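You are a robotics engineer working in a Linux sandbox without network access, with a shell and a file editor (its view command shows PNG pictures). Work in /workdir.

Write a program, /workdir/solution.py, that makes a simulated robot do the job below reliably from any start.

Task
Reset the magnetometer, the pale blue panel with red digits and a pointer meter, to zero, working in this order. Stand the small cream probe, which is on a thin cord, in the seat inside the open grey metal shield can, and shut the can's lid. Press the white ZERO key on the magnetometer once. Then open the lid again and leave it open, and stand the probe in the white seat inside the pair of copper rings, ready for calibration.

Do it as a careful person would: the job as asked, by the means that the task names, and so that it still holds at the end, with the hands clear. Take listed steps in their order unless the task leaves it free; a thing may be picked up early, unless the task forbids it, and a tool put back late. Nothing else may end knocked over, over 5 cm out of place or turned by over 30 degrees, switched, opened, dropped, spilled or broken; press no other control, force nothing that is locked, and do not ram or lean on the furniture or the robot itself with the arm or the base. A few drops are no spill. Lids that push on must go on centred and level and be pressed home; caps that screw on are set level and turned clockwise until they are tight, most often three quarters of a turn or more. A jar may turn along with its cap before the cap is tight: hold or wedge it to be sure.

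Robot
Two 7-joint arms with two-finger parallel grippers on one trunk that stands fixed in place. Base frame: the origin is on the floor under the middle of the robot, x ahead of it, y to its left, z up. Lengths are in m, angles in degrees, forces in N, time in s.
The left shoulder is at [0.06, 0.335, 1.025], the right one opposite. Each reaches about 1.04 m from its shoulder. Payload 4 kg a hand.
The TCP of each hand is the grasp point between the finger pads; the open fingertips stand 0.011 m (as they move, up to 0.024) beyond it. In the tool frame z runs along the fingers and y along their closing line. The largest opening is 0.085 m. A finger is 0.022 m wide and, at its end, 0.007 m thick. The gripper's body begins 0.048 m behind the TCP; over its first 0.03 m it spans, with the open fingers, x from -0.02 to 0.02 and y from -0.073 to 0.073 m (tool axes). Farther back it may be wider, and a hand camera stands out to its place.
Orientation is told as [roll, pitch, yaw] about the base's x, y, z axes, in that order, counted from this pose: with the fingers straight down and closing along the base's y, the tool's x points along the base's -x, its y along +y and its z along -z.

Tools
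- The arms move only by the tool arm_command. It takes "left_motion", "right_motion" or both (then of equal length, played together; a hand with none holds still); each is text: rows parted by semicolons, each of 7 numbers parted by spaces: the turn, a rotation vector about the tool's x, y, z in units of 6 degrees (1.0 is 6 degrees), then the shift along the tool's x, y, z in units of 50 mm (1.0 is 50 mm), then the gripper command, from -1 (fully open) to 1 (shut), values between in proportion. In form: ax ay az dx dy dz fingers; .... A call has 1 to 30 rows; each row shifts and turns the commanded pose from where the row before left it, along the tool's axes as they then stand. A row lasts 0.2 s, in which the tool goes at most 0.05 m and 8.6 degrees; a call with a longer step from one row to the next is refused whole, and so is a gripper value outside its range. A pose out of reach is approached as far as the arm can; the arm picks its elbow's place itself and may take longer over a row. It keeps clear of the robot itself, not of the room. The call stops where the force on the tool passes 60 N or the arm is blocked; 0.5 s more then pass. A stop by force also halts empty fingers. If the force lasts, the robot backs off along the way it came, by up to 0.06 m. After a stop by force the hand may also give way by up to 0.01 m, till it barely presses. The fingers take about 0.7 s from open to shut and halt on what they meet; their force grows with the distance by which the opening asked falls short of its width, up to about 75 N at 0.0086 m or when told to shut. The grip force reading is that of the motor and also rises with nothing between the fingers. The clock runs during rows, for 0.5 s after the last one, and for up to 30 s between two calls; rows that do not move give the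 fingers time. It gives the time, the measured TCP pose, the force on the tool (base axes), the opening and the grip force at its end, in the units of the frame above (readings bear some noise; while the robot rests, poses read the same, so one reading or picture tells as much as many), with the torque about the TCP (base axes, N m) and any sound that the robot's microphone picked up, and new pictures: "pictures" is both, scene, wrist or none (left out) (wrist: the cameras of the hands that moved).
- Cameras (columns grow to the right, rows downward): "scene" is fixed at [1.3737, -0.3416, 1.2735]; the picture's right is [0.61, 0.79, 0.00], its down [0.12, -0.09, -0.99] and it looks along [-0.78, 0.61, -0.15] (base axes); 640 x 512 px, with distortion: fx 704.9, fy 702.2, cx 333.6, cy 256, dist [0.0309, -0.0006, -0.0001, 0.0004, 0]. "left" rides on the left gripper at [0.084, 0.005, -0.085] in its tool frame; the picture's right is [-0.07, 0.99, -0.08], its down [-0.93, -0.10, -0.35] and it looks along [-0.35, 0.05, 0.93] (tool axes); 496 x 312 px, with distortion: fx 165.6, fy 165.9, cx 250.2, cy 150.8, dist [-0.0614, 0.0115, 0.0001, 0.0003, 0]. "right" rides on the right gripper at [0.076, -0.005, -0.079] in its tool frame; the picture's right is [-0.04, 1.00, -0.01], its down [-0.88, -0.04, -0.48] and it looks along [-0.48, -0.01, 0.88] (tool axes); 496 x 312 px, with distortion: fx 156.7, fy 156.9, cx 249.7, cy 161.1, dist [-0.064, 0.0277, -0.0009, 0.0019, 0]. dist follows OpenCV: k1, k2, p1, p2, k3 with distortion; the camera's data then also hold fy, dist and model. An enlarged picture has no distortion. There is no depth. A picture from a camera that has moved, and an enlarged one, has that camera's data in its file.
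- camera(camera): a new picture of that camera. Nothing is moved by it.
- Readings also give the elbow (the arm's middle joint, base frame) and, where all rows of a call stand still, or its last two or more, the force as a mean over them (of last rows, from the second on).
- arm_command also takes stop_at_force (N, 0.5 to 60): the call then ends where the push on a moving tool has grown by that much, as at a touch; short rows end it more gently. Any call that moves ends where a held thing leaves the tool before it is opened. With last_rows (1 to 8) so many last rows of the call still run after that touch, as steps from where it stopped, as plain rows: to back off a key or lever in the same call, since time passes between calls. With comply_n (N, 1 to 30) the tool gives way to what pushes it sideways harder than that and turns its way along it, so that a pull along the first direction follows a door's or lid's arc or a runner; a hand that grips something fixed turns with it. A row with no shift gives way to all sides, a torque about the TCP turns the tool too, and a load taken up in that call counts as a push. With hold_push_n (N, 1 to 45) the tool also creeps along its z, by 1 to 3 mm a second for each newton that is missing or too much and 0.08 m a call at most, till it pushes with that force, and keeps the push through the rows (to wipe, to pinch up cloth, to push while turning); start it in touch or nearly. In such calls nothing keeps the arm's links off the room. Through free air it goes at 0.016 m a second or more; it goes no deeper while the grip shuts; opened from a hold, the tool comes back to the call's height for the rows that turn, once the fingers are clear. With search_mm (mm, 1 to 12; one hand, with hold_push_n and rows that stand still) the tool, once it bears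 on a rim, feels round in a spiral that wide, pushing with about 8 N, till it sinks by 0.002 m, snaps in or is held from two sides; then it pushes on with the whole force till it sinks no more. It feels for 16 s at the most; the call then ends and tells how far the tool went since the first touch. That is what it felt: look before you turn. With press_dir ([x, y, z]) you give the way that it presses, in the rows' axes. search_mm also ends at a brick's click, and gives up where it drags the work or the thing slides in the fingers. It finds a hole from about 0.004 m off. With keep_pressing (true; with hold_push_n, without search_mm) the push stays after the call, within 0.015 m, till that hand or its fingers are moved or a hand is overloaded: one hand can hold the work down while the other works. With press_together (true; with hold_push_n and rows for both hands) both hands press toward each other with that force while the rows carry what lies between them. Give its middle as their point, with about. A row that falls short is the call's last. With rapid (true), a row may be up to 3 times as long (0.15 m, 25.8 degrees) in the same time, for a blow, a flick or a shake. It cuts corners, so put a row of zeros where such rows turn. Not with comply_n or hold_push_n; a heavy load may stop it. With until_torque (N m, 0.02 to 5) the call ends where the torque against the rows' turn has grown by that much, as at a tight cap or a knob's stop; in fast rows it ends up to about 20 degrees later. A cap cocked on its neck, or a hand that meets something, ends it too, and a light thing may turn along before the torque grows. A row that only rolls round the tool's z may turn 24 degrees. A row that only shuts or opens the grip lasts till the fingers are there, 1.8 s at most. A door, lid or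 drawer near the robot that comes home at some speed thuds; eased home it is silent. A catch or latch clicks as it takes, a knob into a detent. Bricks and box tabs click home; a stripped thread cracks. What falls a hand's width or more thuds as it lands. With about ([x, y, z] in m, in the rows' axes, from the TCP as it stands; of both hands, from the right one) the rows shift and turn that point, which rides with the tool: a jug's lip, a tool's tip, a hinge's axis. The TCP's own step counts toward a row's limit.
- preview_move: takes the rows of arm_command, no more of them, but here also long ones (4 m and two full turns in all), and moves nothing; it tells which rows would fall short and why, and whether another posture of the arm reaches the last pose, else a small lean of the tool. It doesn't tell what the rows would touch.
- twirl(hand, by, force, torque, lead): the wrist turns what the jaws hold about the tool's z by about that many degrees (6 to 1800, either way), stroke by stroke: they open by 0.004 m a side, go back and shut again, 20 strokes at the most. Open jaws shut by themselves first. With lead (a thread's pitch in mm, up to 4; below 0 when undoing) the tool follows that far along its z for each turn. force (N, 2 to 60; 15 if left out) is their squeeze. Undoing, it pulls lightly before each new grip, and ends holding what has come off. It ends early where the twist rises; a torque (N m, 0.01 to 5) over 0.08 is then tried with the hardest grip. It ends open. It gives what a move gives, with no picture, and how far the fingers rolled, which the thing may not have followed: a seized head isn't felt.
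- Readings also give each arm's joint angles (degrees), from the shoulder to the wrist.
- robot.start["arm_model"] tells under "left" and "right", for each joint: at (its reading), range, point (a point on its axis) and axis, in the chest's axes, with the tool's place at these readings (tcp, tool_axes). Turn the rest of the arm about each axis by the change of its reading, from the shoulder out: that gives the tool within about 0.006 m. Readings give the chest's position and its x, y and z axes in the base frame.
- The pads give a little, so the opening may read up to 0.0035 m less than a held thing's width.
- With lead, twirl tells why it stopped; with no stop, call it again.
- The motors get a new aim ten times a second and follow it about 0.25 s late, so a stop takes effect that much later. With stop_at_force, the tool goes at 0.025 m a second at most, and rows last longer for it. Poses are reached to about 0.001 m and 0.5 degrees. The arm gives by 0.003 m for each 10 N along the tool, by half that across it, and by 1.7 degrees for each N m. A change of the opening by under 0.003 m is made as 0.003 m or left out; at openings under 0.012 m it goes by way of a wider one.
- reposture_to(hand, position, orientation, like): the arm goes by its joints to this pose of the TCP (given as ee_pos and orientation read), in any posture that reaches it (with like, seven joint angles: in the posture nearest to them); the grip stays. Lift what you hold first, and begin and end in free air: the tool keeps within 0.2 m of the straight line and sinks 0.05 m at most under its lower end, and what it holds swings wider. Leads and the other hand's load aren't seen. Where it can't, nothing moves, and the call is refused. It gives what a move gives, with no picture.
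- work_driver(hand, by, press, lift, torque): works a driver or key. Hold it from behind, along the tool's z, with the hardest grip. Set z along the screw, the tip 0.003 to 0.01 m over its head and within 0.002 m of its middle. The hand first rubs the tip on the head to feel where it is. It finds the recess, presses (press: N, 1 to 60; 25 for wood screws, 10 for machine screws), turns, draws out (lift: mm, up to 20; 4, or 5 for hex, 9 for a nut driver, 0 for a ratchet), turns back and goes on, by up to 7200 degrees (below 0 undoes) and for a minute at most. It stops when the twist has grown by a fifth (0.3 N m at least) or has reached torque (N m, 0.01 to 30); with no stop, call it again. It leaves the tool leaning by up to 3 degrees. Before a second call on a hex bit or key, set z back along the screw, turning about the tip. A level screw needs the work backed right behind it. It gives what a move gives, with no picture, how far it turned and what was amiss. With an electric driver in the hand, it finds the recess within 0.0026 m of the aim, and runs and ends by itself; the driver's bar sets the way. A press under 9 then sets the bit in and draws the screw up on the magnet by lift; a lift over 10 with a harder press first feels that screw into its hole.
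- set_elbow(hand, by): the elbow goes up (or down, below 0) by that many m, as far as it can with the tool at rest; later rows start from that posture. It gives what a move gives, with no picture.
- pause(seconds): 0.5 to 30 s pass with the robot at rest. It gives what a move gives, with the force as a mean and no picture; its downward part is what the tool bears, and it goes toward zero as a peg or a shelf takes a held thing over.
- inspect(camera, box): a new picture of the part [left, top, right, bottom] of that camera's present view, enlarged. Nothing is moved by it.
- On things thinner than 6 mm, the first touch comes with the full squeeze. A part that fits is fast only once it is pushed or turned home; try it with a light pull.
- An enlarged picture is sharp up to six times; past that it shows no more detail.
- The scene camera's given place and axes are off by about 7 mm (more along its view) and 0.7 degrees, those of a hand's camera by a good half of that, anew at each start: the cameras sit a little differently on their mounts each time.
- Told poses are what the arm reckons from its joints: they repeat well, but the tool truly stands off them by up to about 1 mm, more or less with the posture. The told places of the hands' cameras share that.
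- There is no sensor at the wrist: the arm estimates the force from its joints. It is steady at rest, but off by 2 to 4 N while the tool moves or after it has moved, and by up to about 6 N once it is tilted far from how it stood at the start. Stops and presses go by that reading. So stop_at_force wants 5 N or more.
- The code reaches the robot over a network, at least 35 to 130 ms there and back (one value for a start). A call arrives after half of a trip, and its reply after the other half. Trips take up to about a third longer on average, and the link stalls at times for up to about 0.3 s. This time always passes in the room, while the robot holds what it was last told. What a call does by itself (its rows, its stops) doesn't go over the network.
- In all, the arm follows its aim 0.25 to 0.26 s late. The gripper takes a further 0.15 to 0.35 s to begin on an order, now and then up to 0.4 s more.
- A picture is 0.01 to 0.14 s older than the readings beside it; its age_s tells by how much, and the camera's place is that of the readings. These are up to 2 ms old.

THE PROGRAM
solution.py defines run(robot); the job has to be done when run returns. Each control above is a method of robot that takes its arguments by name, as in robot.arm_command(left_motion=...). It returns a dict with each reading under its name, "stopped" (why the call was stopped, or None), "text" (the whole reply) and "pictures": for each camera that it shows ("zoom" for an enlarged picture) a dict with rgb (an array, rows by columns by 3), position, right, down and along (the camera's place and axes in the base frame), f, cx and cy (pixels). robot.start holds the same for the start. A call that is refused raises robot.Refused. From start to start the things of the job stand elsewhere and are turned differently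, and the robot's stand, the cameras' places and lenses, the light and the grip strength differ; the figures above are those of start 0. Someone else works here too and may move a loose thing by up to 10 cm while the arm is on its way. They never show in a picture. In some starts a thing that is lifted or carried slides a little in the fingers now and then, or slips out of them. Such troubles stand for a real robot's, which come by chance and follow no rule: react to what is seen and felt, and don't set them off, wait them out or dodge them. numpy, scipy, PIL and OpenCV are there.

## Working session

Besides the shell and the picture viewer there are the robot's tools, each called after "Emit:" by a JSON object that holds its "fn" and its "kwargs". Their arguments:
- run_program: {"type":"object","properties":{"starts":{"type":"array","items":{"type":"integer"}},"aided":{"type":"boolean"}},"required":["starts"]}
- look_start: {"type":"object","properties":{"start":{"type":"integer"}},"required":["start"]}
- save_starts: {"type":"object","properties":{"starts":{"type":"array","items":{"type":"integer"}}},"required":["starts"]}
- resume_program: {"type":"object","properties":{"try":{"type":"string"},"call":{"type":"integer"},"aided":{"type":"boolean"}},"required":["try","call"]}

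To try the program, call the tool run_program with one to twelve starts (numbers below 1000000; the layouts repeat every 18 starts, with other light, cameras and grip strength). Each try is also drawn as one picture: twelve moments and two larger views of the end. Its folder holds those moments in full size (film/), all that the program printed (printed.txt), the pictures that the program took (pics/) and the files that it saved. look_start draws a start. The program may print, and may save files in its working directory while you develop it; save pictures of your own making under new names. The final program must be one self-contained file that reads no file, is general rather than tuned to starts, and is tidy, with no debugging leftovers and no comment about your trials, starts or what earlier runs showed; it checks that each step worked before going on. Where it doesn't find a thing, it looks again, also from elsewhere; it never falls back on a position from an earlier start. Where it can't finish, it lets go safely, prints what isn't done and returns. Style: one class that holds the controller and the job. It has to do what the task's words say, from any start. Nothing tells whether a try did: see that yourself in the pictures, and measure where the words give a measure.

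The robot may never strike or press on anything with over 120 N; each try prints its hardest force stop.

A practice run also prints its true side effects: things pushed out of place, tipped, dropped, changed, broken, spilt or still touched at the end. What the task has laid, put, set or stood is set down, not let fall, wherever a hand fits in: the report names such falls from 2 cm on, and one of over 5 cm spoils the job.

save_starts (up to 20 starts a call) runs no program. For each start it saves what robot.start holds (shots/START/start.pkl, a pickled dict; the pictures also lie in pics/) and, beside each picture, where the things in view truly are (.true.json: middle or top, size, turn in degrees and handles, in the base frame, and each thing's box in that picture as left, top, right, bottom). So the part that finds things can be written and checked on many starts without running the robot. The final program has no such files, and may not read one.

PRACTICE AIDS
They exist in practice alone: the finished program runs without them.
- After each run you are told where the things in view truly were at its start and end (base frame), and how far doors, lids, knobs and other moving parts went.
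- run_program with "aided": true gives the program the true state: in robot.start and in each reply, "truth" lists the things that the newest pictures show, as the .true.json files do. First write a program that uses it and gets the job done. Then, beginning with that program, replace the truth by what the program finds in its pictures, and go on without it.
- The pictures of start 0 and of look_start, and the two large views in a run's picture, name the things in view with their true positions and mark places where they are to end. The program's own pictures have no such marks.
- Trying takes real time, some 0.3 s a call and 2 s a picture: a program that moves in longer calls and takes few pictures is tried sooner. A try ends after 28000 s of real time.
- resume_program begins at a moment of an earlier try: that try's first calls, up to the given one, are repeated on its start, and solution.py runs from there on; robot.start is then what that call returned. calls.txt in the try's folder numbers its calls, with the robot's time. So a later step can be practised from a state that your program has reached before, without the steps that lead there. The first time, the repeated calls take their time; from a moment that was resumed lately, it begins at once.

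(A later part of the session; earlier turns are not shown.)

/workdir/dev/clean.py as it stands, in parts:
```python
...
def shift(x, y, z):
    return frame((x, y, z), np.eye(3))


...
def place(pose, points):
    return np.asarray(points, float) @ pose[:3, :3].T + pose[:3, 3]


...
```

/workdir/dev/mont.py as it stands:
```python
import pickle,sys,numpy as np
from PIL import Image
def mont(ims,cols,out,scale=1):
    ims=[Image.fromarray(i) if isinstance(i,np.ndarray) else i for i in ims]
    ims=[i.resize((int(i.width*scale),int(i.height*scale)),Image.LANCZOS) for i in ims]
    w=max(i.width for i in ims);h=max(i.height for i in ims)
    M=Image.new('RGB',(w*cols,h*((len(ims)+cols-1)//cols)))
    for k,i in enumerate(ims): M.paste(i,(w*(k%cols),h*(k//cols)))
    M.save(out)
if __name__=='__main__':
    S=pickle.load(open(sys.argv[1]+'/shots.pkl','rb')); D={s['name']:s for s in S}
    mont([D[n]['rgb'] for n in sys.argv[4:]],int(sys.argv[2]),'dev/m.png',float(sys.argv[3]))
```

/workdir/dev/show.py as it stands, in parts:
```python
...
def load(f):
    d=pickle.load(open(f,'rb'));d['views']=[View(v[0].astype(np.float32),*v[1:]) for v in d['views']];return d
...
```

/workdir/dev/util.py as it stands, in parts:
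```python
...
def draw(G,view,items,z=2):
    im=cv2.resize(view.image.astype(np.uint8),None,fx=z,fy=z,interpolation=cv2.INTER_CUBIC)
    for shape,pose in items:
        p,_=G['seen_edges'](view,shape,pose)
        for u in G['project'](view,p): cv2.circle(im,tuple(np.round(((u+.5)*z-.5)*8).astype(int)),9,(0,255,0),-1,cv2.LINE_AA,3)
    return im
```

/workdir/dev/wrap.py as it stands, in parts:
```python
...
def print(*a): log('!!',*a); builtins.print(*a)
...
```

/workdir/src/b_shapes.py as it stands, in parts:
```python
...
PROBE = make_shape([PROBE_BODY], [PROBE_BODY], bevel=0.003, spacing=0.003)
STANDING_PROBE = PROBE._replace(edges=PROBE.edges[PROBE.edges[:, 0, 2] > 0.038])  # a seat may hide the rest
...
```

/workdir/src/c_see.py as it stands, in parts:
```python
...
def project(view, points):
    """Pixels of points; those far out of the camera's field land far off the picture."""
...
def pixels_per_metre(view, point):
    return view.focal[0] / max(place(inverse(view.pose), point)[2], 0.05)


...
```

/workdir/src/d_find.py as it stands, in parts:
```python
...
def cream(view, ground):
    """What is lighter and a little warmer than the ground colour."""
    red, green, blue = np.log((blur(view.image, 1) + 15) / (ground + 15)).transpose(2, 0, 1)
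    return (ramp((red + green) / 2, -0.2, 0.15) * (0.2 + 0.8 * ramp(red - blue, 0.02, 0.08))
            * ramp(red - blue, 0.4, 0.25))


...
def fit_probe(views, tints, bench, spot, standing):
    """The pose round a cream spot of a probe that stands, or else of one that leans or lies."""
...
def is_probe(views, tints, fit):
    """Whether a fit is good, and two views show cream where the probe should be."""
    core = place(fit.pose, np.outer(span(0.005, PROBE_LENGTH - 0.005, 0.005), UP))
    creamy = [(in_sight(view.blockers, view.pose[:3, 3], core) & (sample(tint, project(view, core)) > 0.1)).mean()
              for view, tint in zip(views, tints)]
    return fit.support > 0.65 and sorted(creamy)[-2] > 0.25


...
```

```bash
cd /workdir && cat src/f_job.py
```

```text
# ---------------------------------------------------------------- the job

class MagnetometerReset:
    """Controls the robot through the job. A step that goes wrong raises RuntimeError and is tried again."""

    def __init__(self, robot):
        self.robot = robot
        self.reading = robot.start
        self.hand = None  # the hand at work; the other one rests
        self.aim = None  # the pose that its next rows start from
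        self.opening = WIDE_OPEN
        self.load = None  # the probe's pose in the tool frame while it is held
        self.clicks = 0
        self.retries = 0
        self.latched = False
        self.pressed = False
        self.poses = {}
        self.lenses = {camera: make_view(picture, np.eye(4), None)
                       for camera, picture in robot.start["pictures"].items()}
        self.mounts = {hand: inverse(self.tool(hand)) @ self.lenses[hand].pose for hand in SHOULDERS}
        self.rest_poses = {hand: rest_pose(hand, self.lenses["scene"].pose) for hand in SHOULDERS}
        self.corrections = {}
        self.sightings = {}
        self.grounds = {}
        self.overviews = [self.view(camera, picture, ()) for camera, picture in robot.start["pictures"].items()]

    def run(self):
        steps = [("finding the rings and the can", self.survey, 4),
                 ("finding the magnetometer", self.find_magnetometer, 3),
                 ("seeing that the lid is open", lambda: self.set_lid(LID_OPEN), 4),
                 ("standing the probe in the can", lambda: self.stand_probe("can", CAN), 10),
                 ("shutting the lid", lambda: self.set_lid(0), 5),
                 ("pressing ZERO", self.zero, 3),
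                 ("opening the lid again", lambda: self.set_lid(LID_OPEN), 5),
                 ("standing the probe between the rings", lambda: self.stand_probe("coil", COIL), 10),
                 ("seeing that the lid has stayed open", lambda: self.set_lid(LID_OPEN), 3)]
        for index, (_, step, attempts) in enumerate(steps):
            if not any(self.attempt(step, retries) for retries in range(attempts)):
                print("Not done:", "; ".join(name for name, _, _ in steps[index:]))
                break
        self.attempt(self.rest, 0)

    def attempt(self, step, retries):
        """Run a step, which tells whether it has seen its result; after trouble, let go."""
        self.retries = retries
        for action in (step, self.let_go):
            try:
                return action()
            except (RuntimeError, self.robot.Refused) as trouble:
                print("Trouble:", trouble)
        return False

    # ------------------------------------------------------------ moving

    def tool(self, hand=None):
        hand = hand or self.hand
        attitude = Rotation.from_euler("xyz", self.reading[f"{hand}_orientation"], degrees=True)
        return frame(self.reading[f"{hand}_ee_pos"], attitude.as_matrix() @ FINGERS_DOWN)

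    def width(self, hand=None):
        return self.reading[f"{hand or self.hand}_width"]

    def follow(self, poses, **options):
        """Lead the tool through the poses, a row each. Tells whether it was stopped on the way."""
        steps = [step_between(start, end) for start, end in zip([self.aim, *poses], poses)]
        rows = [" ".join(f"{value:.5f}" for value in (*np.degrees(step[3:]) / 6, *step[:3] / 0.05,
                                                      1 - 2 * self.opening / WIDE_OPEN)) for step in steps]
        for first in range(0, len(rows), 30):
            self.reading = self.robot.arm_command(**{f"{self.hand}_motion": ";".join(rows[first:first + 30])}, **options)
            self.clicks += self.reading["text"].partition("heard:")[2].partition("\n")[0].count("click")
            if self.reading["stopped"]:
                break
        self.aim = self.tool() if self.reading["stopped"] else poses[-1]
        if self.load is not None and ("left the tool" in (self.reading["stopped"] or "") or self.width() < 0.02):
            self.load = None
            raise RuntimeError("the probe slipped out of the fingers")
        return bool(self.reading["stopped"])

    def move(self, poses, **options):
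        """Go through free air, and check that the tool has arrived."""
        stopped = self.follow(poses, **options)
        self.aim = self.tool()
        miss = step_between(self.aim, poses[-1])
        if stopped or np.linalg.norm(miss[:3]) > 0.01 or np.linalg.norm(miss[3:]) > 0.06:
            raise RuntimeError(self.reading["stopped"] or "the arm fell short of a pose")

    def push(self, goal, stride, force):
        """Go straight toward a pose until something resists. Tells whether it did."""
        return self.follow(line(self.aim, goal, stride), stop_at_force=force)

    def withdraw(self, goal):
        """Go straight out of a touch."""
        self.follow(line(self.aim, goal, 0.015))
        self.aim = self.tool()

    def grip(self, opening):
        self.opening = opening
        self.follow([self.aim] * 2)

    def relax(self):
        """Take the load off the arm by aiming it at where it is."""
        self.follow(line(self.aim, self.tool(), 0.005))

    def bench(self):
        return self.poses["can"] @ shift(0, 0, -CAN_OVER_BENCH)

    def bodies(self, without=()):
        known = [solids(BLOCKS[name], pose) for name, pose in self.poses.items() if name not in without]
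        return np.concatenate([np.zeros((0, 5, 3)), *known])

    def obstacles(self, without=()):
        """What the hands keep off: the things, the bench, and the room over it that has not been looked at."""
        unseen = [slab(2, 0.4, 0, 0.21)]
        if "magnetometer" in self.poses:
            middle = step_between(self.bench(), self.poses["magnetometer"])[0]
            unseen = [np.add(unseen[0], (middle + side * (2 + WORK_WIDTH), 0, 0)) for side in (-1, 1)]
        return np.concatenate([self.bodies(without), solids([slab(2, 0.4, -0.1, 0), *unseen], self.bench())])

    @staticmethod
    def effort(hand, poses, opening, bodies):
        """The cost of holding a hand at these poses; infinite where it is out of reach or would touch."""
        worst = max(strain(hand, pose) for pose in poses)
        free = worst < 1 and all(clearance(bodies, place(pose, hand_points(opening))) > 0.001 for pose in poses)
        return 3 * worst ** 10 if free else np.inf

    def travel(self, goal):
        """Go to a pose by the lowest way that is clear for the hand and its load."""
        bodies, points = self.obstacles(), hand_points(max(self.opening, round(self.width(), 3)))
        if self.load is not None:
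            points = np.concatenate([points, place(self.load, PROBE.edges[:, 0])])
        ends = [self.aim, goal]
        rising, sinking = (min(clearance(bodies, place(end, points)), 0.002) - 0.003 for end in ends)
        needs = rising, 0.008 if self.load is None else 0.018, sinking
        for height in self.bench()[2, 3] + span(0, 0.39, 0.03):
            high = [shift(0, 0, max(height - end[2, 3], 0)) @ end for end in ends]
            legs = line(ends[0], high[0], 0.025), self.cross(*high), line(high[1], goal, 0.025)
            if all(clearance(bodies, place(pose, points)) > need for leg, need in zip(legs, needs) for pose in leg):
                return self.move(sum(legs, []))
        raise RuntimeError("there is no clear way for the hand")

    def cross(self, start, end):
        """A straight way on which the wrist rolls through the middle of its range, not past its stop."""
        middle = nudge(start, step_between(start, end) / 2)
        first, halfway, last = (wrist_state(self.hand, pose)[3] for pose in (start, middle, end))
        if abs(first - last) > 150:
            middle = middle @ turn("z", halfway - (first + last) / 2)
        return line(start, middle, 0.03) + line(middle, end, 0.03)

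    def straighten(self, hand, aside=0.0):
        """Bring an arm that is high above the bench into its resting posture."""
        pose = shift(0, aside, 0) @ self.rest_poses[hand]
        attitude = Rotation.from_matrix(pose[:3, :3] @ FINGERS_DOWN).as_euler("xyz", degrees=True)
        self.reading = self.robot.reposture_to(hand=hand, position=pose[:3, 3].tolist(),
                                               orientation=attitude.tolist(), like=REST_JOINTS)

    def rest(self):
        if self.hand and self.load is None:
            self.travel(self.rest_poses[self.hand])
            self.straighten(self.hand)
            self.hand = None

    def use(self, hand):
        """Set a hand to work, with its arm untwisted and its camera trued on its own finger pads."""
        joints = self.reading[f"{hand}_joint angles"]
        if hand != self.hand or abs(joints[2]) > 70 or abs(joints[4]) > 110 or joints[5] < 0:
            self.rest()
            self.hand, self.aim, self.opening = hand, self.tool(hand), WIDE_OPEN
        if hand not in self.corrections:
            self.true_up()

    def let_go(self):
        """Stand a held probe on a free part of the bench, free the fingers and draw back."""
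        if self.hand is None:
            return
        self.relax()
        if self.load is not None:
            self.withdraw(shift(0, 0, STANDOFF) @ self.aim)
            held = self.tool() @ self.load
            lowest = place(held, PROBE.edges[:, 0])[:, 2].min()
            self.lay_down(shift(*self.free_spot()[:3, 3] - (*held[:2, 3], lowest)) @ held)
        else:
            if self.opening < self.width() - 0.002:
                self.grip(min(self.width() + 0.016, WIDE_OPEN))
            self.withdraw(self.aim @ shift(0, 0, -STANDOFF))

    # ------------------------------------------------------------ looking

    def view(self, camera, picture, without):
        hands = [solids(hand_blocks(self.width(hand)), self.tool(hand)) for hand in SHOULDERS]
        return make_view(picture, self.corrections.get(camera, np.eye(4)),
                         np.concatenate([self.bodies(without), *hands]))

    def glance(self, camera):
        return self.view(camera, self.robot.camera(camera=camera)["pictures"][camera], BLOCKS)

    def zoom(self, camera, point, radius, without=()):
        """An enlarged view round a point, or of the nearest part of the camera's field."""
        lens = self.lenses[camera]
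        if camera in self.mounts:
            lens = lens._replace(pose=self.tool(camera) @ self.mounts[camera])
        size = np.array(lens.image.shape[1::-1])
        middle, half = np.clip(project(lens, point), 10, size - 10), max(radius * pixels_per_metre(lens, point), 20)
        box = np.clip([middle - half, middle + half], 0, size).astype(int).ravel().tolist()
        return self.view(camera, self.robot.inspect(camera=camera, box=box)["pictures"]["zoom"], without)

    def true_up(self):
        """Correct the told place of the hand's camera so that it sees the finger pads where they are."""
        self.grounds[self.hand] = bench_colour(self.sweep([0])[0], self.bench())
        view = self.zoom(self.hand, self.tool()[:3, 3], 0.04)._replace(blockers=self.bodies())
        fit = fit_near([view], pads_shape(self.width()), self.tool(), 0.01, UNTURNED)
        if fit.support < WELL_SEEN:
            raise RuntimeError(f"the {self.hand} camera does not see its fingers")
        self.corrections[self.hand] = inverse(view.pose) @ self.tool() @ inverse(fit.pose) @ view.pose

    def look_at(self, point, side, lean, distance):
        """Hold the camera over a point, leaning sideways and toward the robot by about these angles."""
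        bodies, options = self.obstacles(), []
        for farther, aside, forth, tilt in itertools.product((0, 0.04, 0.08, 0.16), (0, -15, 15, -35, 35),
                                                             (0, -15, 15), (5, 15, 25, 33)):
            eye = (frame(point, self.bench()[:3, :3]) @ turn("yx", (side + aside, lean + forth))
                   @ shift(0, 0, distance + farther))
            pose = frame(eye[:3, 3], self.bench()[:3, :3]) @ pointing(lean + forth + tilt)
            pose = pose @ shift(*-self.mounts[self.hand][:3, 3])
            cost = 5 * farther + abs(aside) / 30 + abs(forth) / 60 + abs(tilt - 18) / 100
            options.append((cost + strain(self.hand, pose) ** 6, pose))
        for _, pose in sorted(options, key=lambda option: option[0]):
            if self.effort(self.hand, [pose, shift(0, 0, -0.02) @ pose], WIDE_OPEN, bodies) < np.inf:
                self.travel(pose)
                if self.opening < WIDE_OPEN:
                    self.grip(WIDE_OPEN)
                return
        raise RuntimeError("the hand cannot get a view")

    def examine(self, point, radius, lean, distance, without):
        """Two enlarged views of a point, from its left and its right, and from elsewhere on each retry."""
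        first = np.copysign(13, (self.aim[:3, 3] - point) @ self.bench()[:3, 0])
        views = []
        for side in (first, -first):
            self.look_at(point, side, lean + 10 * np.sin(2 * self.retries), distance)
            views.append(self.zoom(self.hand, point, radius, without))
        return views

    def locate(self, name, shape, middle, radius, distance, slack, lean=15):
        """Measure a roughly known thing with the hand's camera, and give the views."""
        views = self.examine(place(self.poses[name], middle), radius, lean, distance, [name])
        fit = fit_near(views, shape, self.poses[name], slack, UPRIGHT)
        if fit.support < WELL_SEEN:
            raise RuntimeError(f"the {name} is not seen")
        self.poses[name] = fit.pose
        return views

    def align_scene(self, name, shape, slack):
        """Make the scene camera agree with the hand's camera on where a seat is, if it sees that seat."""
        rim = place(self.poses[name], (0, 0, SEAT_DEPTH))
        view = self.zoom("scene", rim, 0.08 + slack, [name])
        fit = fit_near([view], shape, self.poses[name], slack, UNTURNED)
        if fit.support > WELL_SEEN:
            self.sightings[name] = place(inverse(view.pose) @ fit.pose, (0, 0, SEAT_DEPTH)), rim
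            self.corrections["scene"] = calibrate(self.lenses["scene"].pose, self.sightings.values())

    def sweep(self, places, back=0.05, height=0.0, lean=25):
        """Wide views from high over the bench, at these distances along it from the can."""
        views = []
        for along in np.add(places, 0.08 * np.sin(2 * self.retries)):
            self.look_at(place(self.bench(), (along, back, height)), 0, lean, 0.42)
            views.append(self.glance(self.hand))
        return views

    def reluctance(self, hand):
        """The cost of choosing a hand: a little if it is resting, much if its camera is dazzled."""
        glare = (self.lenses[hand].image.min(axis=2) > GLARE).mean()
        return 0.25 * (hand != self.hand) + 3 * min(glare, 0.3)

    def attend(self, name):
        """Set the hand to work that is best placed to look at a thing."""
        spot = self.poses[name][:3, 3]
< truncated lines 279-282 >
...afar, then measure them; each attempt adds views from new places."""
        self.rest()
        for hand in SHOULDERS:
            self.straighten(hand, 0.13 * np.sin(2 * self.retries))
            self.overviews.append(self.glance(hand))
        coil = spot_coil(self.overviews)
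        self.poses = {"coil": coil, "can": spot_can(self.overviews, coil)}
        self.attend("coil")
        self.locate("coil", COIL, (0, 0, 0), 0.11, 0.4, 0.04)
        self.attend("can")
        self.poses["can"] = spot_can(self.overviews + self.sweep([-0.11, 0.11]), self.poses["coil"])
        views = self.locate("can", CAN, (0, 0.04, 0.06), 0.13, 0.36, 0.03)
        self.poses["lid"] = fit_lid(views, self.poses["can"])[0].pose
        self.align_scene("can", CAN, 0.04)
        self.grounds["scene"] = bench_colour(self.lenses["scene"], self.bench())
        return True

    def find_magnetometer(self):
        self.poses.pop("magnetometer", None)
        views = [self.view("scene", self.robot.start["pictures"]["scene"], ()),
                 *self.sweep([0.15, 0, -0.15], 0.15, 0.14, 45)]
        self.poses["magnetometer"] = spot_magnetometer(views, self.poses["can"])
        self.locate("magnetometer", WINDOW, DISPLAY, 0.12, 0.4, 0.04, lean=50)
        return True

    # ------------------------------------------------------------ the probe

    def find_probe(self):
        """Search the bench for the probe, wherever and however it stands or lies."""
        self.attend("can")
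        middle, back = step_between(self.bench(), self.poses["magnetometer"])[:2]
        cameras = [self.hand] * 3 + ["scene"]
        views = [*self.sweep([-0.15, 0, 0.15]), self.glance("scene")]
        tints = [cream(view, self.grounds[camera]) for view, camera in zip(views, cameras)]
        for spot in spot_probes(views, tints, self.bench() @ shift(middle, back, 0)):
            close = [*self.examine(spot, 0.085, 22, 0.28, ()), self.zoom("scene", spot, 0.1)]
            tints = [cream(view, self.grounds[camera]) for view, camera in zip(close, cameras[1:])]
            for standing in (True, False):
                fit = fit_probe(close, tints, self.bench(), spot, standing)
                if is_probe(close, tints, fit):
                    return self.note_probe(face_cord(close, fit.pose))
        raise RuntimeError("the probe is not seen")

    def note_probe(self, probe):
        """Keep the probe's pose; if it stands a little above the bench, it does so in its holder."""
        self.poses["probe"] = probe
        if probe[2, 2] > 0.97 and 0.004 < probe[2, 3] - self.bench()[2, 3] < 0.016:
            floor = (*probe[:2, 3], self.bench()[2, 3] + HOLDER_OVER_BENCH)
            self.poses.setdefault("holder", frame(floor, self.bench()[:3, :3]))

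    def measure_probe(self, guess, doubt):
        """The probe's pose close to a guess, by the hand's and the scene camera; None if it is not there."""
        middle = place(guess, (0, 0, PROBE_LENGTH / 2))
        views = [self.zoom(self.hand, middle, 0.06, ["probe"]), self.zoom("scene", middle, 0.08, ["probe"])]
        leans = [(0, 0.05 * angle, 0, angle, 0, 0) for angle in (-0.12, -0.06, 0.06, 0.12)]
        fit = fit_near(views, PROBE, guess, 0.012, doubt, leans)
        return fit.pose if fit.support > WELL_SEEN else None

    def confirm_probe(self, guess):
        self.poses.pop("probe", None)
        probe = self.measure_probe(guess, LOOSE)
        if probe is None:
            raise RuntimeError("the probe is not where it was expected")
        self.poses["probe"] = probe

    def free_spot(self):
        """The place on the bench near the can that is farthest from all things."""
        spots = [self.bench() @ shift(x, y, 0) for x in span(-0.2, 0.2, 0.02) for y in span(-0.07, 0.07, 0.02)]
        return max(spots, key=lambda spot: clearance(self.bodies(["probe"]), spot[None, :3, 3]))

    def plan_transfer(self, goals, stops):
        """The hand, grip and target of the first move on the cheapest way to a goal, by way of the stops."""
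        stations, bodies = [self.poses["probe"], *goals, *stops], self.obstacles(["probe"])
        ways = list(itertools.product(SHOULDERS, GRIPS))

        def cost(station, hand, grip):
            tool = station @ grip.quarter @ grip.tool
            poses = [tool, tool @ shift(0, 0, -STANDOFF), *(shift(0, 0, rise) @ tool for rise in (0.04, 0.08, 0.12))]
            return self.effort(hand, poses, AROUND_PROBE, bodies) + grip.cost + self.reluctance(hand)

        costs = np.array([[cost(station, *way) for way in ways] for station in stations])
        links = costs[:, None] + costs[None] + 3
        target = csgraph.dijkstra(links.min(axis=2), indices=range(1, len(goals) + 1), min_only=True,
                                  return_predecessors=True)[1][0]
        return (*ways[links[0, target].argmin()], stations[target]) if target > 0 else None

    def pick(self, grip):
        self.grip(AROUND_PROBE)
        self.travel(self.poses["probe"] @ grip.quarter @ grip.tool @ shift(0, 0, -STANDOFF))
        self.confirm_probe(self.poses["probe"])
        tool = self.poses.pop("probe") @ grip.quarter @ grip.tool
        near = tool @ shift(0, 0, 0.01 - STANDOFF)
        self.move(line(self.aim, near, 0.005) + line(near, tool, 0.005), stop_at_force=15)
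        self.grip(0)
        if abs(self.width() - PROBE_WIDTH) > 0.006:
            raise RuntimeError("the fingers missed the probe")
        self.load = inverse(grip.tool)
        self.withdraw(shift(0, 0, STANDOFF) @ self.aim)

    def release(self):
        self.load = None
        self.grip(AROUND_PROBE)
        self.withdraw(self.aim @ shift(0, 0, -STANDOFF))

    def check_load(self):
        """See how the probe sits in the fingers now, since it may have slid."""
        probe = self.measure_probe(self.tool() @ self.load, BETWEEN_PADS)
        if probe is not None:
            self.load = inverse(self.tool()) @ probe

    def holding(self, target, height):
        """The tool's pose that holds the probe this high over a target."""
        return shift(0, 0, height) @ target @ inverse(self.load)

    def lay_down(self, target):
        self.travel(self.holding(target, 0.025))
        self.check_load()
        self.move(line(self.aim, self.holding(target, 0.012), 0.01, 3))
        self.push(self.holding(target, -0.008), 0.003, 7)
        self.release()

    def insert(self, seat):
        """Lower the held probe to the floor of a seat, feeling round if it lands on the rim."""
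        self.travel(self.holding(seat, SEAT_DEPTH + 0.015))
        for x, y in FEELERS:
            self.check_load()
            target = seat @ shift(x, y, 0)
            self.move(line(self.aim, self.holding(target, SEAT_DEPTH + 0.006), 0.01, 3))
            if not self.push(self.holding(target, SEAT_DEPTH - 0.008), 0.003, 7):
                self.push(self.holding(target, -0.006), 0.004, 7)
            if (self.tool() @ self.load)[2, 3] < seat[2, 3] + 0.006:
                return self.release()
            self.withdraw(self.holding(target, SEAT_DEPTH + 0.012))
        raise RuntimeError("the probe does not go into the seat")

    def seated(self, name):
        """Whether the probe was last seen standing in a seat; in the can, with its cord toward the lid's gap."""
        if "probe" not in self.poses:
            return False
        probe = inverse(self.poses[name]) @ self.poses["probe"]
        return np.abs(probe[:3, 3]).max() < 0.009 and probe[2, 2] > 0.97 and (name != "can" or probe[0, 0] > 0.7)

    def stand_probe(self, name, shape):
        """Make one move toward the seat of the can or the coil, and tell whether the probe stands there."""
        if self.load is not None:
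            self.let_go()
        if "probe" not in self.poses:
            self.find_probe()
        if self.seated(name):
            return True
        turns = [self.poses[name] @ turn("z", quarter) for quarter in (0, 90, 180, 270)]
        goals, stops = (turns[:1], turns[1:]) if name == "can" else (turns, [])
        plan = self.plan_transfer(goals, []) or self.plan_transfer(goals, stops + lying_poses(self.free_spot()))
        if plan is None:
            del self.poses["probe"]
            raise RuntimeError("no hand can take the probe as it lies")
        hand, grip, target = plan
        self.use(hand)
        into_seat = any(target is pose for pose in turns)
        if into_seat:
            quarter = inverse(self.poses[name]) @ target
            self.locate(name, shape, (0, 0, 0.02), 0.07, 0.24, 0.02)
            self.align_scene(name, shape, 0.012)
            target = self.poses[name] @ quarter
        self.pick(grip)
        (self.insert if into_seat else self.lay_down)(target @ grip.quarter)
        self.confirm_probe(target)
        return self.seated(name)

    # ------------------------------------------------------------ the lid

    def measure_lid(self):
        middle = place(self.poses["lid"], (0, -0.05, 0.025))
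        fit, angle = fit_lid(self.examine(middle, 0.11, 25, 0.27, ["lid"]), self.poses["can"])
        if fit.support < WELL_SEEN:
            raise RuntimeError("the lid is not seen")
        self.poses["lid"] = fit.pose
        return angle

    def swing(self, hinge, tilts, start, end, pace, **options):
        """Lead the tab along its arc from where the pads have rolled to, by pace degrees a row."""
        along, *outward = (inverse(hinge) @ self.tool() @ PINCH)[:3, 3]
        stopped = self.follow([tab_grip(hinge, angle, tilts, along, np.hypot(*outward))
                               for angle in np.linspace(start, end, int(abs(end - start) / pace) + 2)[1:]], **options)
        if self.width() < ON_TAB + 0.001:
            raise RuntimeError("the lid's tab slipped out of the fingers")
        return not stopped

    def set_lid(self, goal):
        """Tell whether the lid is seen shut (goal 0) or open; if not, take it there by its tab."""
        self.attend("can")
        angle = self.measure_lid()
        if angle > goal - 14 if goal else angle < (3 if self.latched else 1):
            return True
        hinge, bodies = self.poses["can"] @ HINGE, self.obstacles(["lid"])

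        def cost(hand, *tilts):
            poses = [tab_grip(hinge, at, tilts, 0, radius) for at in (0, 50, 115) for radius in (TAB_RADIUS, 0.16)]
            return (self.effort(hand, poses, AROUND_TAB, bodies) + self.reluctance(hand)
                    + (abs(tilts[0] - 55) + abs(tilts[1] - 35)) / 60)

        hand, *tilts = cheapest(cost, SHOULDERS, (45, 50, 55), (35, 42, 48, 54, 60))
        measured_by = self.hand
        self.use(hand)
        if hand != measured_by:
            angle = self.measure_lid()
        hinge = self.poses["lid"] @ turn("x", angle)
        self.grip(AROUND_TAB)
        self.travel(tab_grip(hinge, angle, tilts, 0, TAB_RADIUS + 0.03))
        self.move(line(self.aim, tab_grip(hinge, angle, tilts), 0.005), stop_at_force=12)
        if angle < 8 < goal:
            self.grip(0)
            self.swing(hinge, tilts, angle, 12, 1.5, stop_at_force=55)
            angle = 12
        self.grip(ON_TAB)
        clicks, stages = self.clicks, np.linspace(angle, goal or min(angle, 8), int(abs(goal - angle) / 14) + 2)
        for start, end in zip(stages, stages[1:]):
            if not self.swing(hinge, tilts, start, end, 4):
                raise RuntimeError("something stops the lid")
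        if not goal:
            self.swing(hinge, tilts, stages[-1], -2.5, 0.7, stop_at_force=20)
            if self.clicks == clicks:
                self.grip(0)
                self.push(shift(0, 0, -0.018) @ self.aim, 0.0015, 35)
            self.latched = self.clicks > clicks
        self.poses["lid"] = hinge @ turn("x", -goal)
        self.relax()
        self.grip(AROUND_TAB)
        self.withdraw(tab_grip(hinge, goal, tilts, 0, TAB_RADIUS + 0.03))
        return False

    # ------------------------------------------------------------ the ZERO key

    def read_display(self):
        """The glow of the red digits over the display, from 0 to 1."""
        panel = self.poses["magnetometer"]
        view = self.zoom(self.hand, place(panel, DISPLAY), 0.07)
        spots = place(panel, DISPLAY + grid(span(-0.08, 0.08, 0.0005), [0], span(-0.014, 0.014, 0.0005)))
        glow = sample(blur(view.image[..., 0] - view.image[..., 2], 1.5), project(view, spots))
        if glow.max() < 40:
            raise RuntimeError("the display is not seen")
        return np.maximum(glow, 0) / glow.max()

    def face_display(self):
        self.look_at(place(self.poses["magnetometer"], DISPLAY), 0, 50, 0.27)

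    def press_key(self):
        bodies = self.obstacles()

        def poses(heading, tilt):
            key = self.poses["magnetometer"]
            ready = key_touch(key @ shift(0, -0.01, 0), heading, tilt)
            return ready @ shift(0, 0, -STANDOFF), ready, key_touch(key, heading, tilt)

        def cost(hand, heading, tilt):
            return (self.effort(hand, poses(heading, tilt), 0, bodies) + self.reluctance(hand)
                    + abs(heading) / 100 + abs(tilt - 48) / 50)

        choices = range(-40, 41, 10), range(44, 61, 2)
        self.use(cheapest(cost, SHOULDERS, *choices)[0])
        view = self.locate("magnetometer", KEYS, (0.03, 0, 0), 0.075, 0.25, 0.025, lean=48)[0]
        key, bodies = self.poses["magnetometer"], self.obstacles()
        white, blue = sample(blur(view.image, 8), project(view, place(key, [(0, 0, 0), BLUE_KEY])))
        if white[0] < 1.3 * blue[0]:
            raise RuntimeError("the key beside the blue one is not white")
        _, heading, tilt = cheapest(cost, [self.hand], *choices)
        away, ready, _ = poses(heading, tilt)
        self.face_display()
        before = self.read_display()
        self.grip(0)
        self.travel(away)
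        self.move(line(self.aim, ready, 0.01))
        clicks, depth = self.clicks, 0.007 * (1 + self.retries)
        deepest, *back = (key_touch(key @ shift(0, depth - out, 0), heading, tilt) for out in (0, 0.007, 0.014))
        self.follow(line(self.aim, deepest, 0.0025) + back, stop_at_force=15 * (1 + self.retries), last_rows=len(back))
        self.aim, self.pressed = self.tool(), True
        self.withdraw(ready)
        self.withdraw(away)
        if self.clicks == clicks:
            self.face_display()
            self.pressed = self.read_display().sum() > 1.3 * before.sum()

    def zero(self):
        """Press the key, unless it has taken already, and wait till the display has come to rest."""
        if not self.pressed:
            self.press_key()
        if not self.pressed:
            return False
        self.face_display()
        shown = [self.read_display()]
        for _ in range(12):
            self.robot.pause(seconds=3)
            shown.append(self.read_display())
            if len(shown) > 2 and np.ptp(shown[-3:], axis=0).max() < 0.3:
                return True
        return False


def run(robot):
    MagnetometerReset(robot).run()
```

```bash
cd /workdir && sed -n 274,286p src/f_job.py; cat dev/wrap.py; cat dev/t_find.py; cat dev/build.sh; cat dev/ed.py; cat dev/summ.py
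```

```text
        return 0.25 * (hand != self.hand) + 3 * min(glare, 0.3)

    def attend(self, name):
        """Set the hand to work that is best placed to look at a thing."""
        spot = self.poses[name][:3, 3]
        self.use(min(SHOULDERS, key=lambda hand: 2.5 * np.linalg.norm(spot - SHOULDERS[hand]) + self.reluctance(hand)))

    def survey(self):
        """Find the coil and the can from afar, then measure them; each attempt adds views from new places."""
        self.rest()
        for hand in SHOULDERS:
            self.straighten(hand, 0.13 * np.sin(2 * self.retries))
            self.overviews.append(self.glance(hand))


import builtins, pickle, time
np.set_printoptions(precision=1,suppress=True,linewidth=220)
def log(*a):
    with open('log.txt','a') as f: builtins.print(*a,file=f)
def print(*a): log('!!',*a); builtins.print(*a)
_T={};_M=[None];_J=[None];_N=[0]
def _truth(r):
    tr=r.get('truth')
    if tr:
        for t in (tr['things'] if isinstance(tr,dict) else tr): _T[t['name']]=t
def _bench():
    REF={('shield can seat','top'):(0,0,0),('shield can lid','pivot'):(0,.052,.062),('calibration coil seat','top'):(-.26,-.03,.025),('magnetometer zero key','handles'):(-.045,.215,.07),('magnetometer zero key','centre'):(-.045,.2175,.07)}
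    if not _T: return _J[0].poses.get('can',np.eye(4))
    P=np.array([v for k,v in REF.items() if k[0] in _T],float);Q=np.array([np.ravel(_T[k[0]][k[1]]) for k in REF if k[0] in _T])
    a,b=P-P.mean(0),Q-Q.mean(0); th=np.arctan2((a[:,0]*b[:,1]-a[:,1]*b[:,0]).sum(),(a[:,:2]*b[:,:2]).sum())
    M=turn('z',np.degrees(th));M[:3,3]=Q.mean(0)-M[:3,:3]@P.mean(0);return M
def _p(pose):
    if pose is None: return 'None'
    s=step_between(_bench(),pose);return f'{s[:3]*1000} {np.degrees(s[3:])}'
def _tp():
    t=_T.get('fluxgate probe')
    return f"true centre {place(inverse(_bench()),t['centre'])*1000} tilt {t.get('tilt')}" if t else ''
class _R:
    def __init__(s,r): s.r=r;s.start=r.start;s.Refused=r.Refused;_truth(r.start)
    def __getattr__(s,n):
        def f(**k):
            r=getattr(s.r,n)(**k);_truth(r);J=_J[0];_N[0]+=1
            if n in('arm_command','reposture_to'):
                h=k.get('hand',J.hand);B=_bench()
                log('   #%d t%.0f'%(_N[0],r['clock']),h[0],place(inverse(B),r[h+'_ee_pos'])*1000,'F',np.round(r[h+'_force']@B[:3,:3]).astype(int),'w%.1f'%(r[h+'_width']*1000),'q',np.round(r[h+'_joint angles']).astype(int),(r['stopped'] or '')[11:85],r['text'].partition('heard:')[2].partition('\n')[0],_T.get('shield can lid',{}).get('now',''))
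            return r
        return f
def _keep(name,views,shape,pose,**more):
    name='%03d_%s'%(_N[0],name);ims=[]
    pickle.dump(dict(views=[tuple(v._replace(image=v.image.astype(np.uint8))) for v in views],pose=pose,bench=_bench(),truth=dict(_T),grounds=_J[0].grounds,hand=_J[0].hand,poses=_J[0].poses,**more),open(name+'.pkl','wb'))
    for v in views:
        im=np.ascontiguousarray(v.image.astype(np.uint8)[...,::-1])
        for u in project(v,seen_edges(v,shape,pose)[0]): cv2.circle(im,tuple(np.round(u*8).astype(int)),9,(0,255,0),-1,cv2.LINE_AA,3)
        ims.append(cv2.resize(im,(im.shape[1]*312//im.shape[0],312),interpolation=cv2.INTER_AREA))
    cv2.imwrite(name+'.jpg',np.hstack(ims));return name
def _wrap():
    G=globals();o={k:G[k] for k in('fit_near','fit_lid','fit_probe','face_cord','spot_coil','spot_can','spot_magnetometer','cheapest','spot_probes')}
    def fit_near(views,shape,guess,*a):
        f=o['fit_near'](views,shape,guess,*a);n=[k for k in('CAN','COIL','KEYS','PROBE','WINDOW') if G[k] is shape] or ['pads']
        log(_keep(n[0],views,shape,f.pose,guess=guess,args=a),len(views),_p(f.pose),'sup %.2f'%f.support,'moved',step_between(guess,f.pose)[:3]*1000,*(['centre',place(inverse(_bench())@f.pose,(0,0,.045))*1000,_tp()] if shape is PROBE else []));return f
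    def fit_lid(views,can):
        f,a=o['fit_lid'](views,can);log(_keep('LID',views,LID,f.pose),_p(f.pose),'sup %.2f'%f.support,_T.get('shield can lid',{}).get('now'));return f,a
    def fit_probe(views,tints,bench,spot,st):
        t=time.process_time();f=o['fit_probe'](views,tints,bench,spot,st);log(_keep('find',views,PROBE,f.pose,spot=spot),_p(f.pose),'sup %.2f'%f.support,'centre',place(inverse(_bench())@f.pose,(0,0,.045))*1000,_tp(),'cpu %.1f'%(time.process_time()-t));return f
    def spot_probes(views,tints,zone):
        _keep('sweep',views,CAN,_J[0].poses['can'],zone=zone);return o['spot_probes'](views,tints,zone)
    def simple(k,show):
        def f(*a):
            r=o[k](*a);log(k,show(r));return r
        return f
    G.update(fit_near=fit_near,fit_lid=fit_lid,fit_probe=fit_probe,spot_probes=spot_probes,cheapest=simple('cheapest',str),**{k:simple(k,_p) for k in('face_cord','spot_coil','spot_can','spot_magnetometer')})
_wrap()
class Dev(MagnetometerReset):
    def attempt(s,step,retries):
        r=super().attempt(step,retries);log('== attempt',retries,r,'t',s.reading['clock']);return r
    def plan_transfer(s,g,st):
        t=time.process_time();r=super().plan_transfer(g,st)
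        log('plan',r and (r[0],'quarter',np.degrees(step_between(np.eye(4),r[1].quarter)[5]).round().item(),'tcp',r[1].tool[:3,3]*1000,'tilt',np.degrees(np.arccos(-r[1].tool[2,2])).round().item(),'cost %.2f'%r[1].cost,_p(r[2])),'cpu %.1f'%(time.process_time()-t));return r
    def read_display(s):
        r=super().read_display();log('display',r.sum(),np.abs(r-getattr(s,'_d',r)).max());s._d=r;return r
def run(robot):
    _T.clear();_N[0]=0
    _J[0]=Dev(_R(robot));_J[0].run()
from show import *
from multiprocessing import Pool
def one(f):
    d=load(f);B=inverse(d['bench']);t=d['truth']['fluxgate probe'];c=place(B,t['centre']);V=d['views'];g=d['grounds']
    tints=[cream(v,g[k]) for v,k in zip(V,[d['hand']]*2+['scene'])];t0=time.process_time();sups=[]
    for st in (True,False):
        r=fit_probe(V,tints,d['poses']['can']@shift(0,0,-.05),d['spot'],st);ok=is_probe(V,tints,r);sups.append('%.2f'%r.support)
        if ok: break
    sc=[];mx=max
    def spy(x,*a,key=None):
        if key is None: return mx(x,*a)
        sc.extend(sorted(map(key,x))[::-1]);return mx(x,key=key)
    face_cord.__globals__['max']=spy;p=face_cord(V,r.pose);del face_cord.__globals__['max']
    e=(place(B@p,(0,0,.045))-c)*1000;far=np.linalg.norm(place(B,d['spot'])-c)*1000;I=lambda a:','.join('%d'%round(x) for x in a)
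    return ('ok ' if np.abs(e).max()<4.5 and ok else 'rej' if far>60 and not ok else 'BAD'),'%s at %s t%s/%.0f err %s sup %s %s cord %s (%.1f %.1f) %.0fs'%(f[6:8]+f[14:-9],I(c*1000),t['tilt'],np.degrees(np.arccos(p[2,2])),I(e),'/'.join(sups),'Y' if ok else 'n',I((B@p)[:3,0]),sc[0],sc[1],time.process_time()-t0)
if __name__=='__main__':
    cv2.setNumThreads(1)
    with Pool(2) as P:
        for a,b in P.map(one,sorted(sum((glob.glob(d+'/*_find.pkl') if os.path.isdir(d) else [d] for d in sys.argv[1:]),[]))): print(a,b)
#!/bin/bash
# build.sh [dev files...]
cd /workdir; python3 - "$@" <<'P'
import glob,sys
s='\n\n\n'.join(open(f).read().strip('\n') for f in sorted(glob.glob('src/*.py')))+'\n'
open('dev/clean.py','w').write(s)
open('solution.py','w').write(s+''.join(open(f'dev/{f}.py').read() for f in sys.argv[1:]))
P
python3 -c "import solution" ; rm -rf __pycache__; wc -l dev/clean.py
def sub(f,a,b):
    import glob
    f=glob.glob(f'/workdir/src/{f}*')[0]
    s=open(f).read(); assert s.count(a)==1,(f,a,s.count(a)); open(f,'w').write(s.replace(a,b))
def cut(f,a,b,new):
    import glob
    f=glob.glob(f'/workdir/src/{f}*')[0]
    s=open(f).read(); assert s.count(a)==1,(f,a,s.count(a)); i=s.index(a);j=s.index(b,i+1) if b else len(s); open(f,'w').write(s[:i]+new+s[j:])
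import sys,re,glob
import numpy as np
for d in sys.argv[1:]:
    L=open(d+'/log.txt').read().splitlines();sup={};att=[];cl=[];F=(0,'');tr=[];st=[]
    for l in L:
        m=re.match(r'\d+_(\w+) (\d )?.*sup ([\d.]+)',l)
        if m: sup.setdefault(m[1]+(m[2] or '').strip(),[]).append(float(m[3]))
        if l.startswith('=='): att.append({'True':'T ','False':'f','None':'x'}[l.split()[3]])
        if l.startswith('!!'): tr.append(l[3:110])
        m=re.match(r'\s+#(\d+) .* F \[(.*?)\].*q \[.*?\](.*)',l)
        if m:
            f=np.linalg.norm(np.array(m[2].split(),float));F=max(F,(round(f),'#'+m[1]))
            for w in re.findall(r'click|thud|crack|\bsnap',m[3]): cl.append(w+'#'+m[1])
            if 'blocked' in m[3]: st.append('blocked#'+m[1])
    print(d[5:],''.join(att),'| F',*F,'|',*cl,*st,'|',' '.join('%s %.2f'%(k,min(v)) for k,v in sup.items()))
    for t in tr: print('     ',t)
```

```bash
cd /workdir && cat dev/show.py dev/show2.py; ls runs | tr '\n' ' '; python3 dev/show2.py 016_start38/233 016_start52/183 015_start9/047 016_start42/042
```

```text
from util import *
exec(open('dev/clean.py').read())
def load(f):
    d=pickle.load(open(f,'rb'));d['views']=[View(v[0].astype(np.float32),*v[1:]) for v in d['views']];return d
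if __name__=='__main__':
    ims=[]
    for f in sys.argv[2:]:
        d=load(f)
        for v in d['views']:
            im=v.image.astype(np.uint8);ims.append(cv2.resize(im,(im.shape[1]*400//im.shape[0],400)))
    mont(ims,int(sys.argv[1]),'dev/m.png')
from show import *
ims=[]
for f in sys.argv[1:]:
    d=load('runs/'+f+'_find.pkl');c=np.array(d['truth']['fluxgate probe']['centre'])
    for v in d['views']:
        im=draw(globals(),v,[(PROBE,d['pose'])] if os.environ.get('O') else [],1);u=project(v,c);k=pixels_per_metre(v,c)*.07
        M=np.array([[125/k,0,125-u[0]*125/k],[0,125/k,125-u[1]*125/k]]);ims.append(cv2.warpAffine(im,M,(250,250)))
mont(ims,6,'dev/m.png')
002_start1 003_start1 004_start17 004_start4 004_start9 005_start17 006_start0 006_start17 006_start2 006_start3 006_start5 006_start6 006_start7 006_start8 007_start17 007_start35 007_start8 007_start9 009_start11 009_start12 009_start17 009_start4 009_start5 009_start9 010_start4 011_start4 011_start9 012_start4 013_start4 014_start4 015_start17 015_start6 015_start9 016_start36 016_start37 016_start38 016_start39 016_start41 016_start42 016_start43 016_start46 016_start47 016_start48 016_start52 016_start53 
```

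View /workdir/dev/m.png

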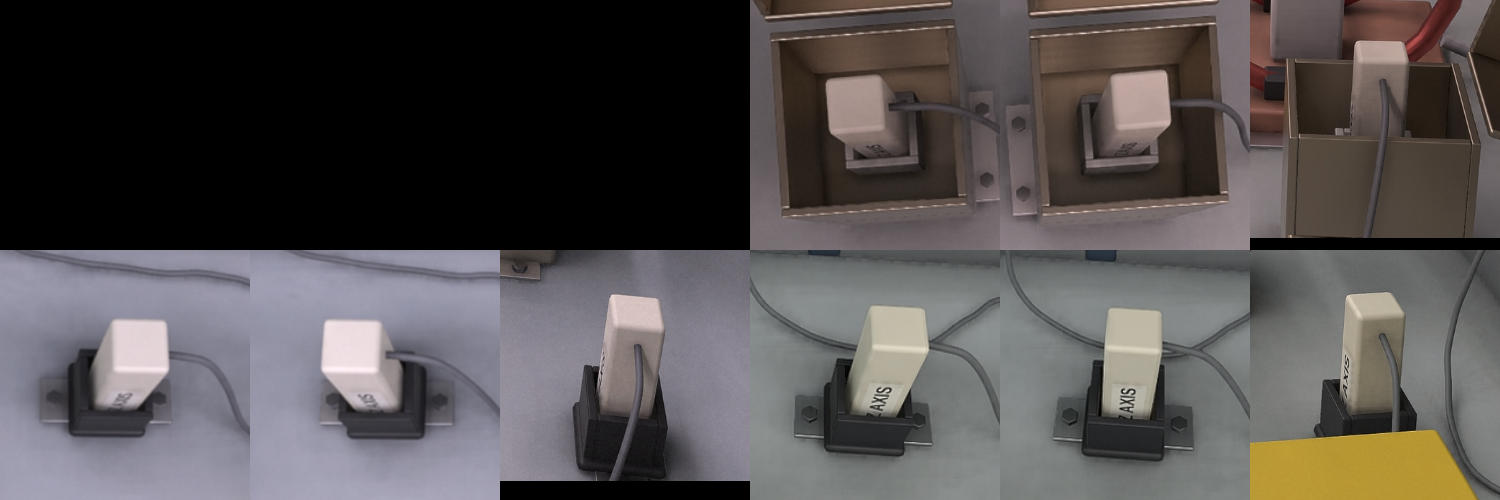

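```bash
cd /workdir && cat dev/util.py | head -40; cat > dev/show3.py <<'E'
from show import *
ims=[]
for f in sys.argv[1:]:
    d=load('runs/'+f+'_find.pkl');V=d['views'];g=d['grounds']
    tints=[cream(v,g[k]) for v,k in zip(V,[d['hand']]*2+['scene'])]
    for st in (True,False):
        r=fit_probe(V,tints,d['poses']['can']@shift(0,0,-.05),d['spot'],st);ok=is_probe(V,tints,r)
        if ok: break
    print(f,st,ok,r.support)
    c=place(r.pose,(0,0,.045))
    for v in V:
        im=draw(globals(),v,[(STANDING_PROBE if st else PROBE,r.pose)],1);u=project(v,c);k=pixels_per_metre(v,c)*.07
        M=np.array([[125/k,0,125-u[0]*125/k],[0,125/k,125-u[1]*125/k]]);ims.append(cv2.warpAffine(im,M,(250,250)))
mont(ims,6,'dev/m.png')
E
python3 dev/show3.py 016_start38/233 016_start52/183 015_start9/047 016_start42/042
```

```text
import pickle,sys,json,os,glob,time
sys.path.insert(0,'/workdir/dev')
from mont import mont
import numpy as np, cv2
np.set_printoptions(precision=2,suppress=True,linewidth=200)
from scipy.optimize import least_squares
REF={('shield can seat','top'):(0,0,0),('shield can lid','pivot'):(0,.052,.062),('calibration coil seat','top'):(-.26,-.03,.025),('magnetometer zero key','handles'):(-.045,.215,.07),('magnetometer zero key','centre'):(-.045,.2175,.07),('magnetometer scale key','handles'):(.015,.215,.07),('radiation counter count key','handles'):(.015,.215,.281)}
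def bench(T,probe=False):
    ref=dict(REF)
    if probe: ref[('fluxgate probe','centre')]=(.21,.08,.003)
    P=np.array([v for k,v in ref.items() if k[0] in T],float);Q=np.array([np.ravel(T[k[0]][k[1]]) for k in ref if k[0] in T])
    a,b=P-P.mean(0),Q-Q.mean(0); th=np.arctan2((a[:,0]*b[:,1]-a[:,1]*b[:,0]).sum(),(a[:,:2]*b[:,:2]).sum())
    M=np.eye(4);M[:2,:2]=[[np.cos(th),-np.sin(th)],[np.sin(th),np.cos(th)]];M[:3,3]=Q.mean(0)-M[:3,:3]@P.mean(0);return M
def draw(G,view,items,z=2):
    im=cv2.resize(view.image.astype(np.uint8),None,fx=z,fy=z,interpolation=cv2.INTER_CUBIC)
    for shape,pose in items:
        p,_=G['seen_edges'](view,shape,pose)
        for u in G['project'](view,p): cv2.circle(im,tuple(np.round(((u+.5)*z-.5)*8).astype(int)),9,(0,255,0),-1,cv2.LINE_AA,3)
    return im
016_start38/233 False True 0.7029548955786707
016_start52/183 True True 0.7551540683239112
015_start9/047 True True 0.6525508445924493
016_start42/042 True True 0.9384961564470915
```

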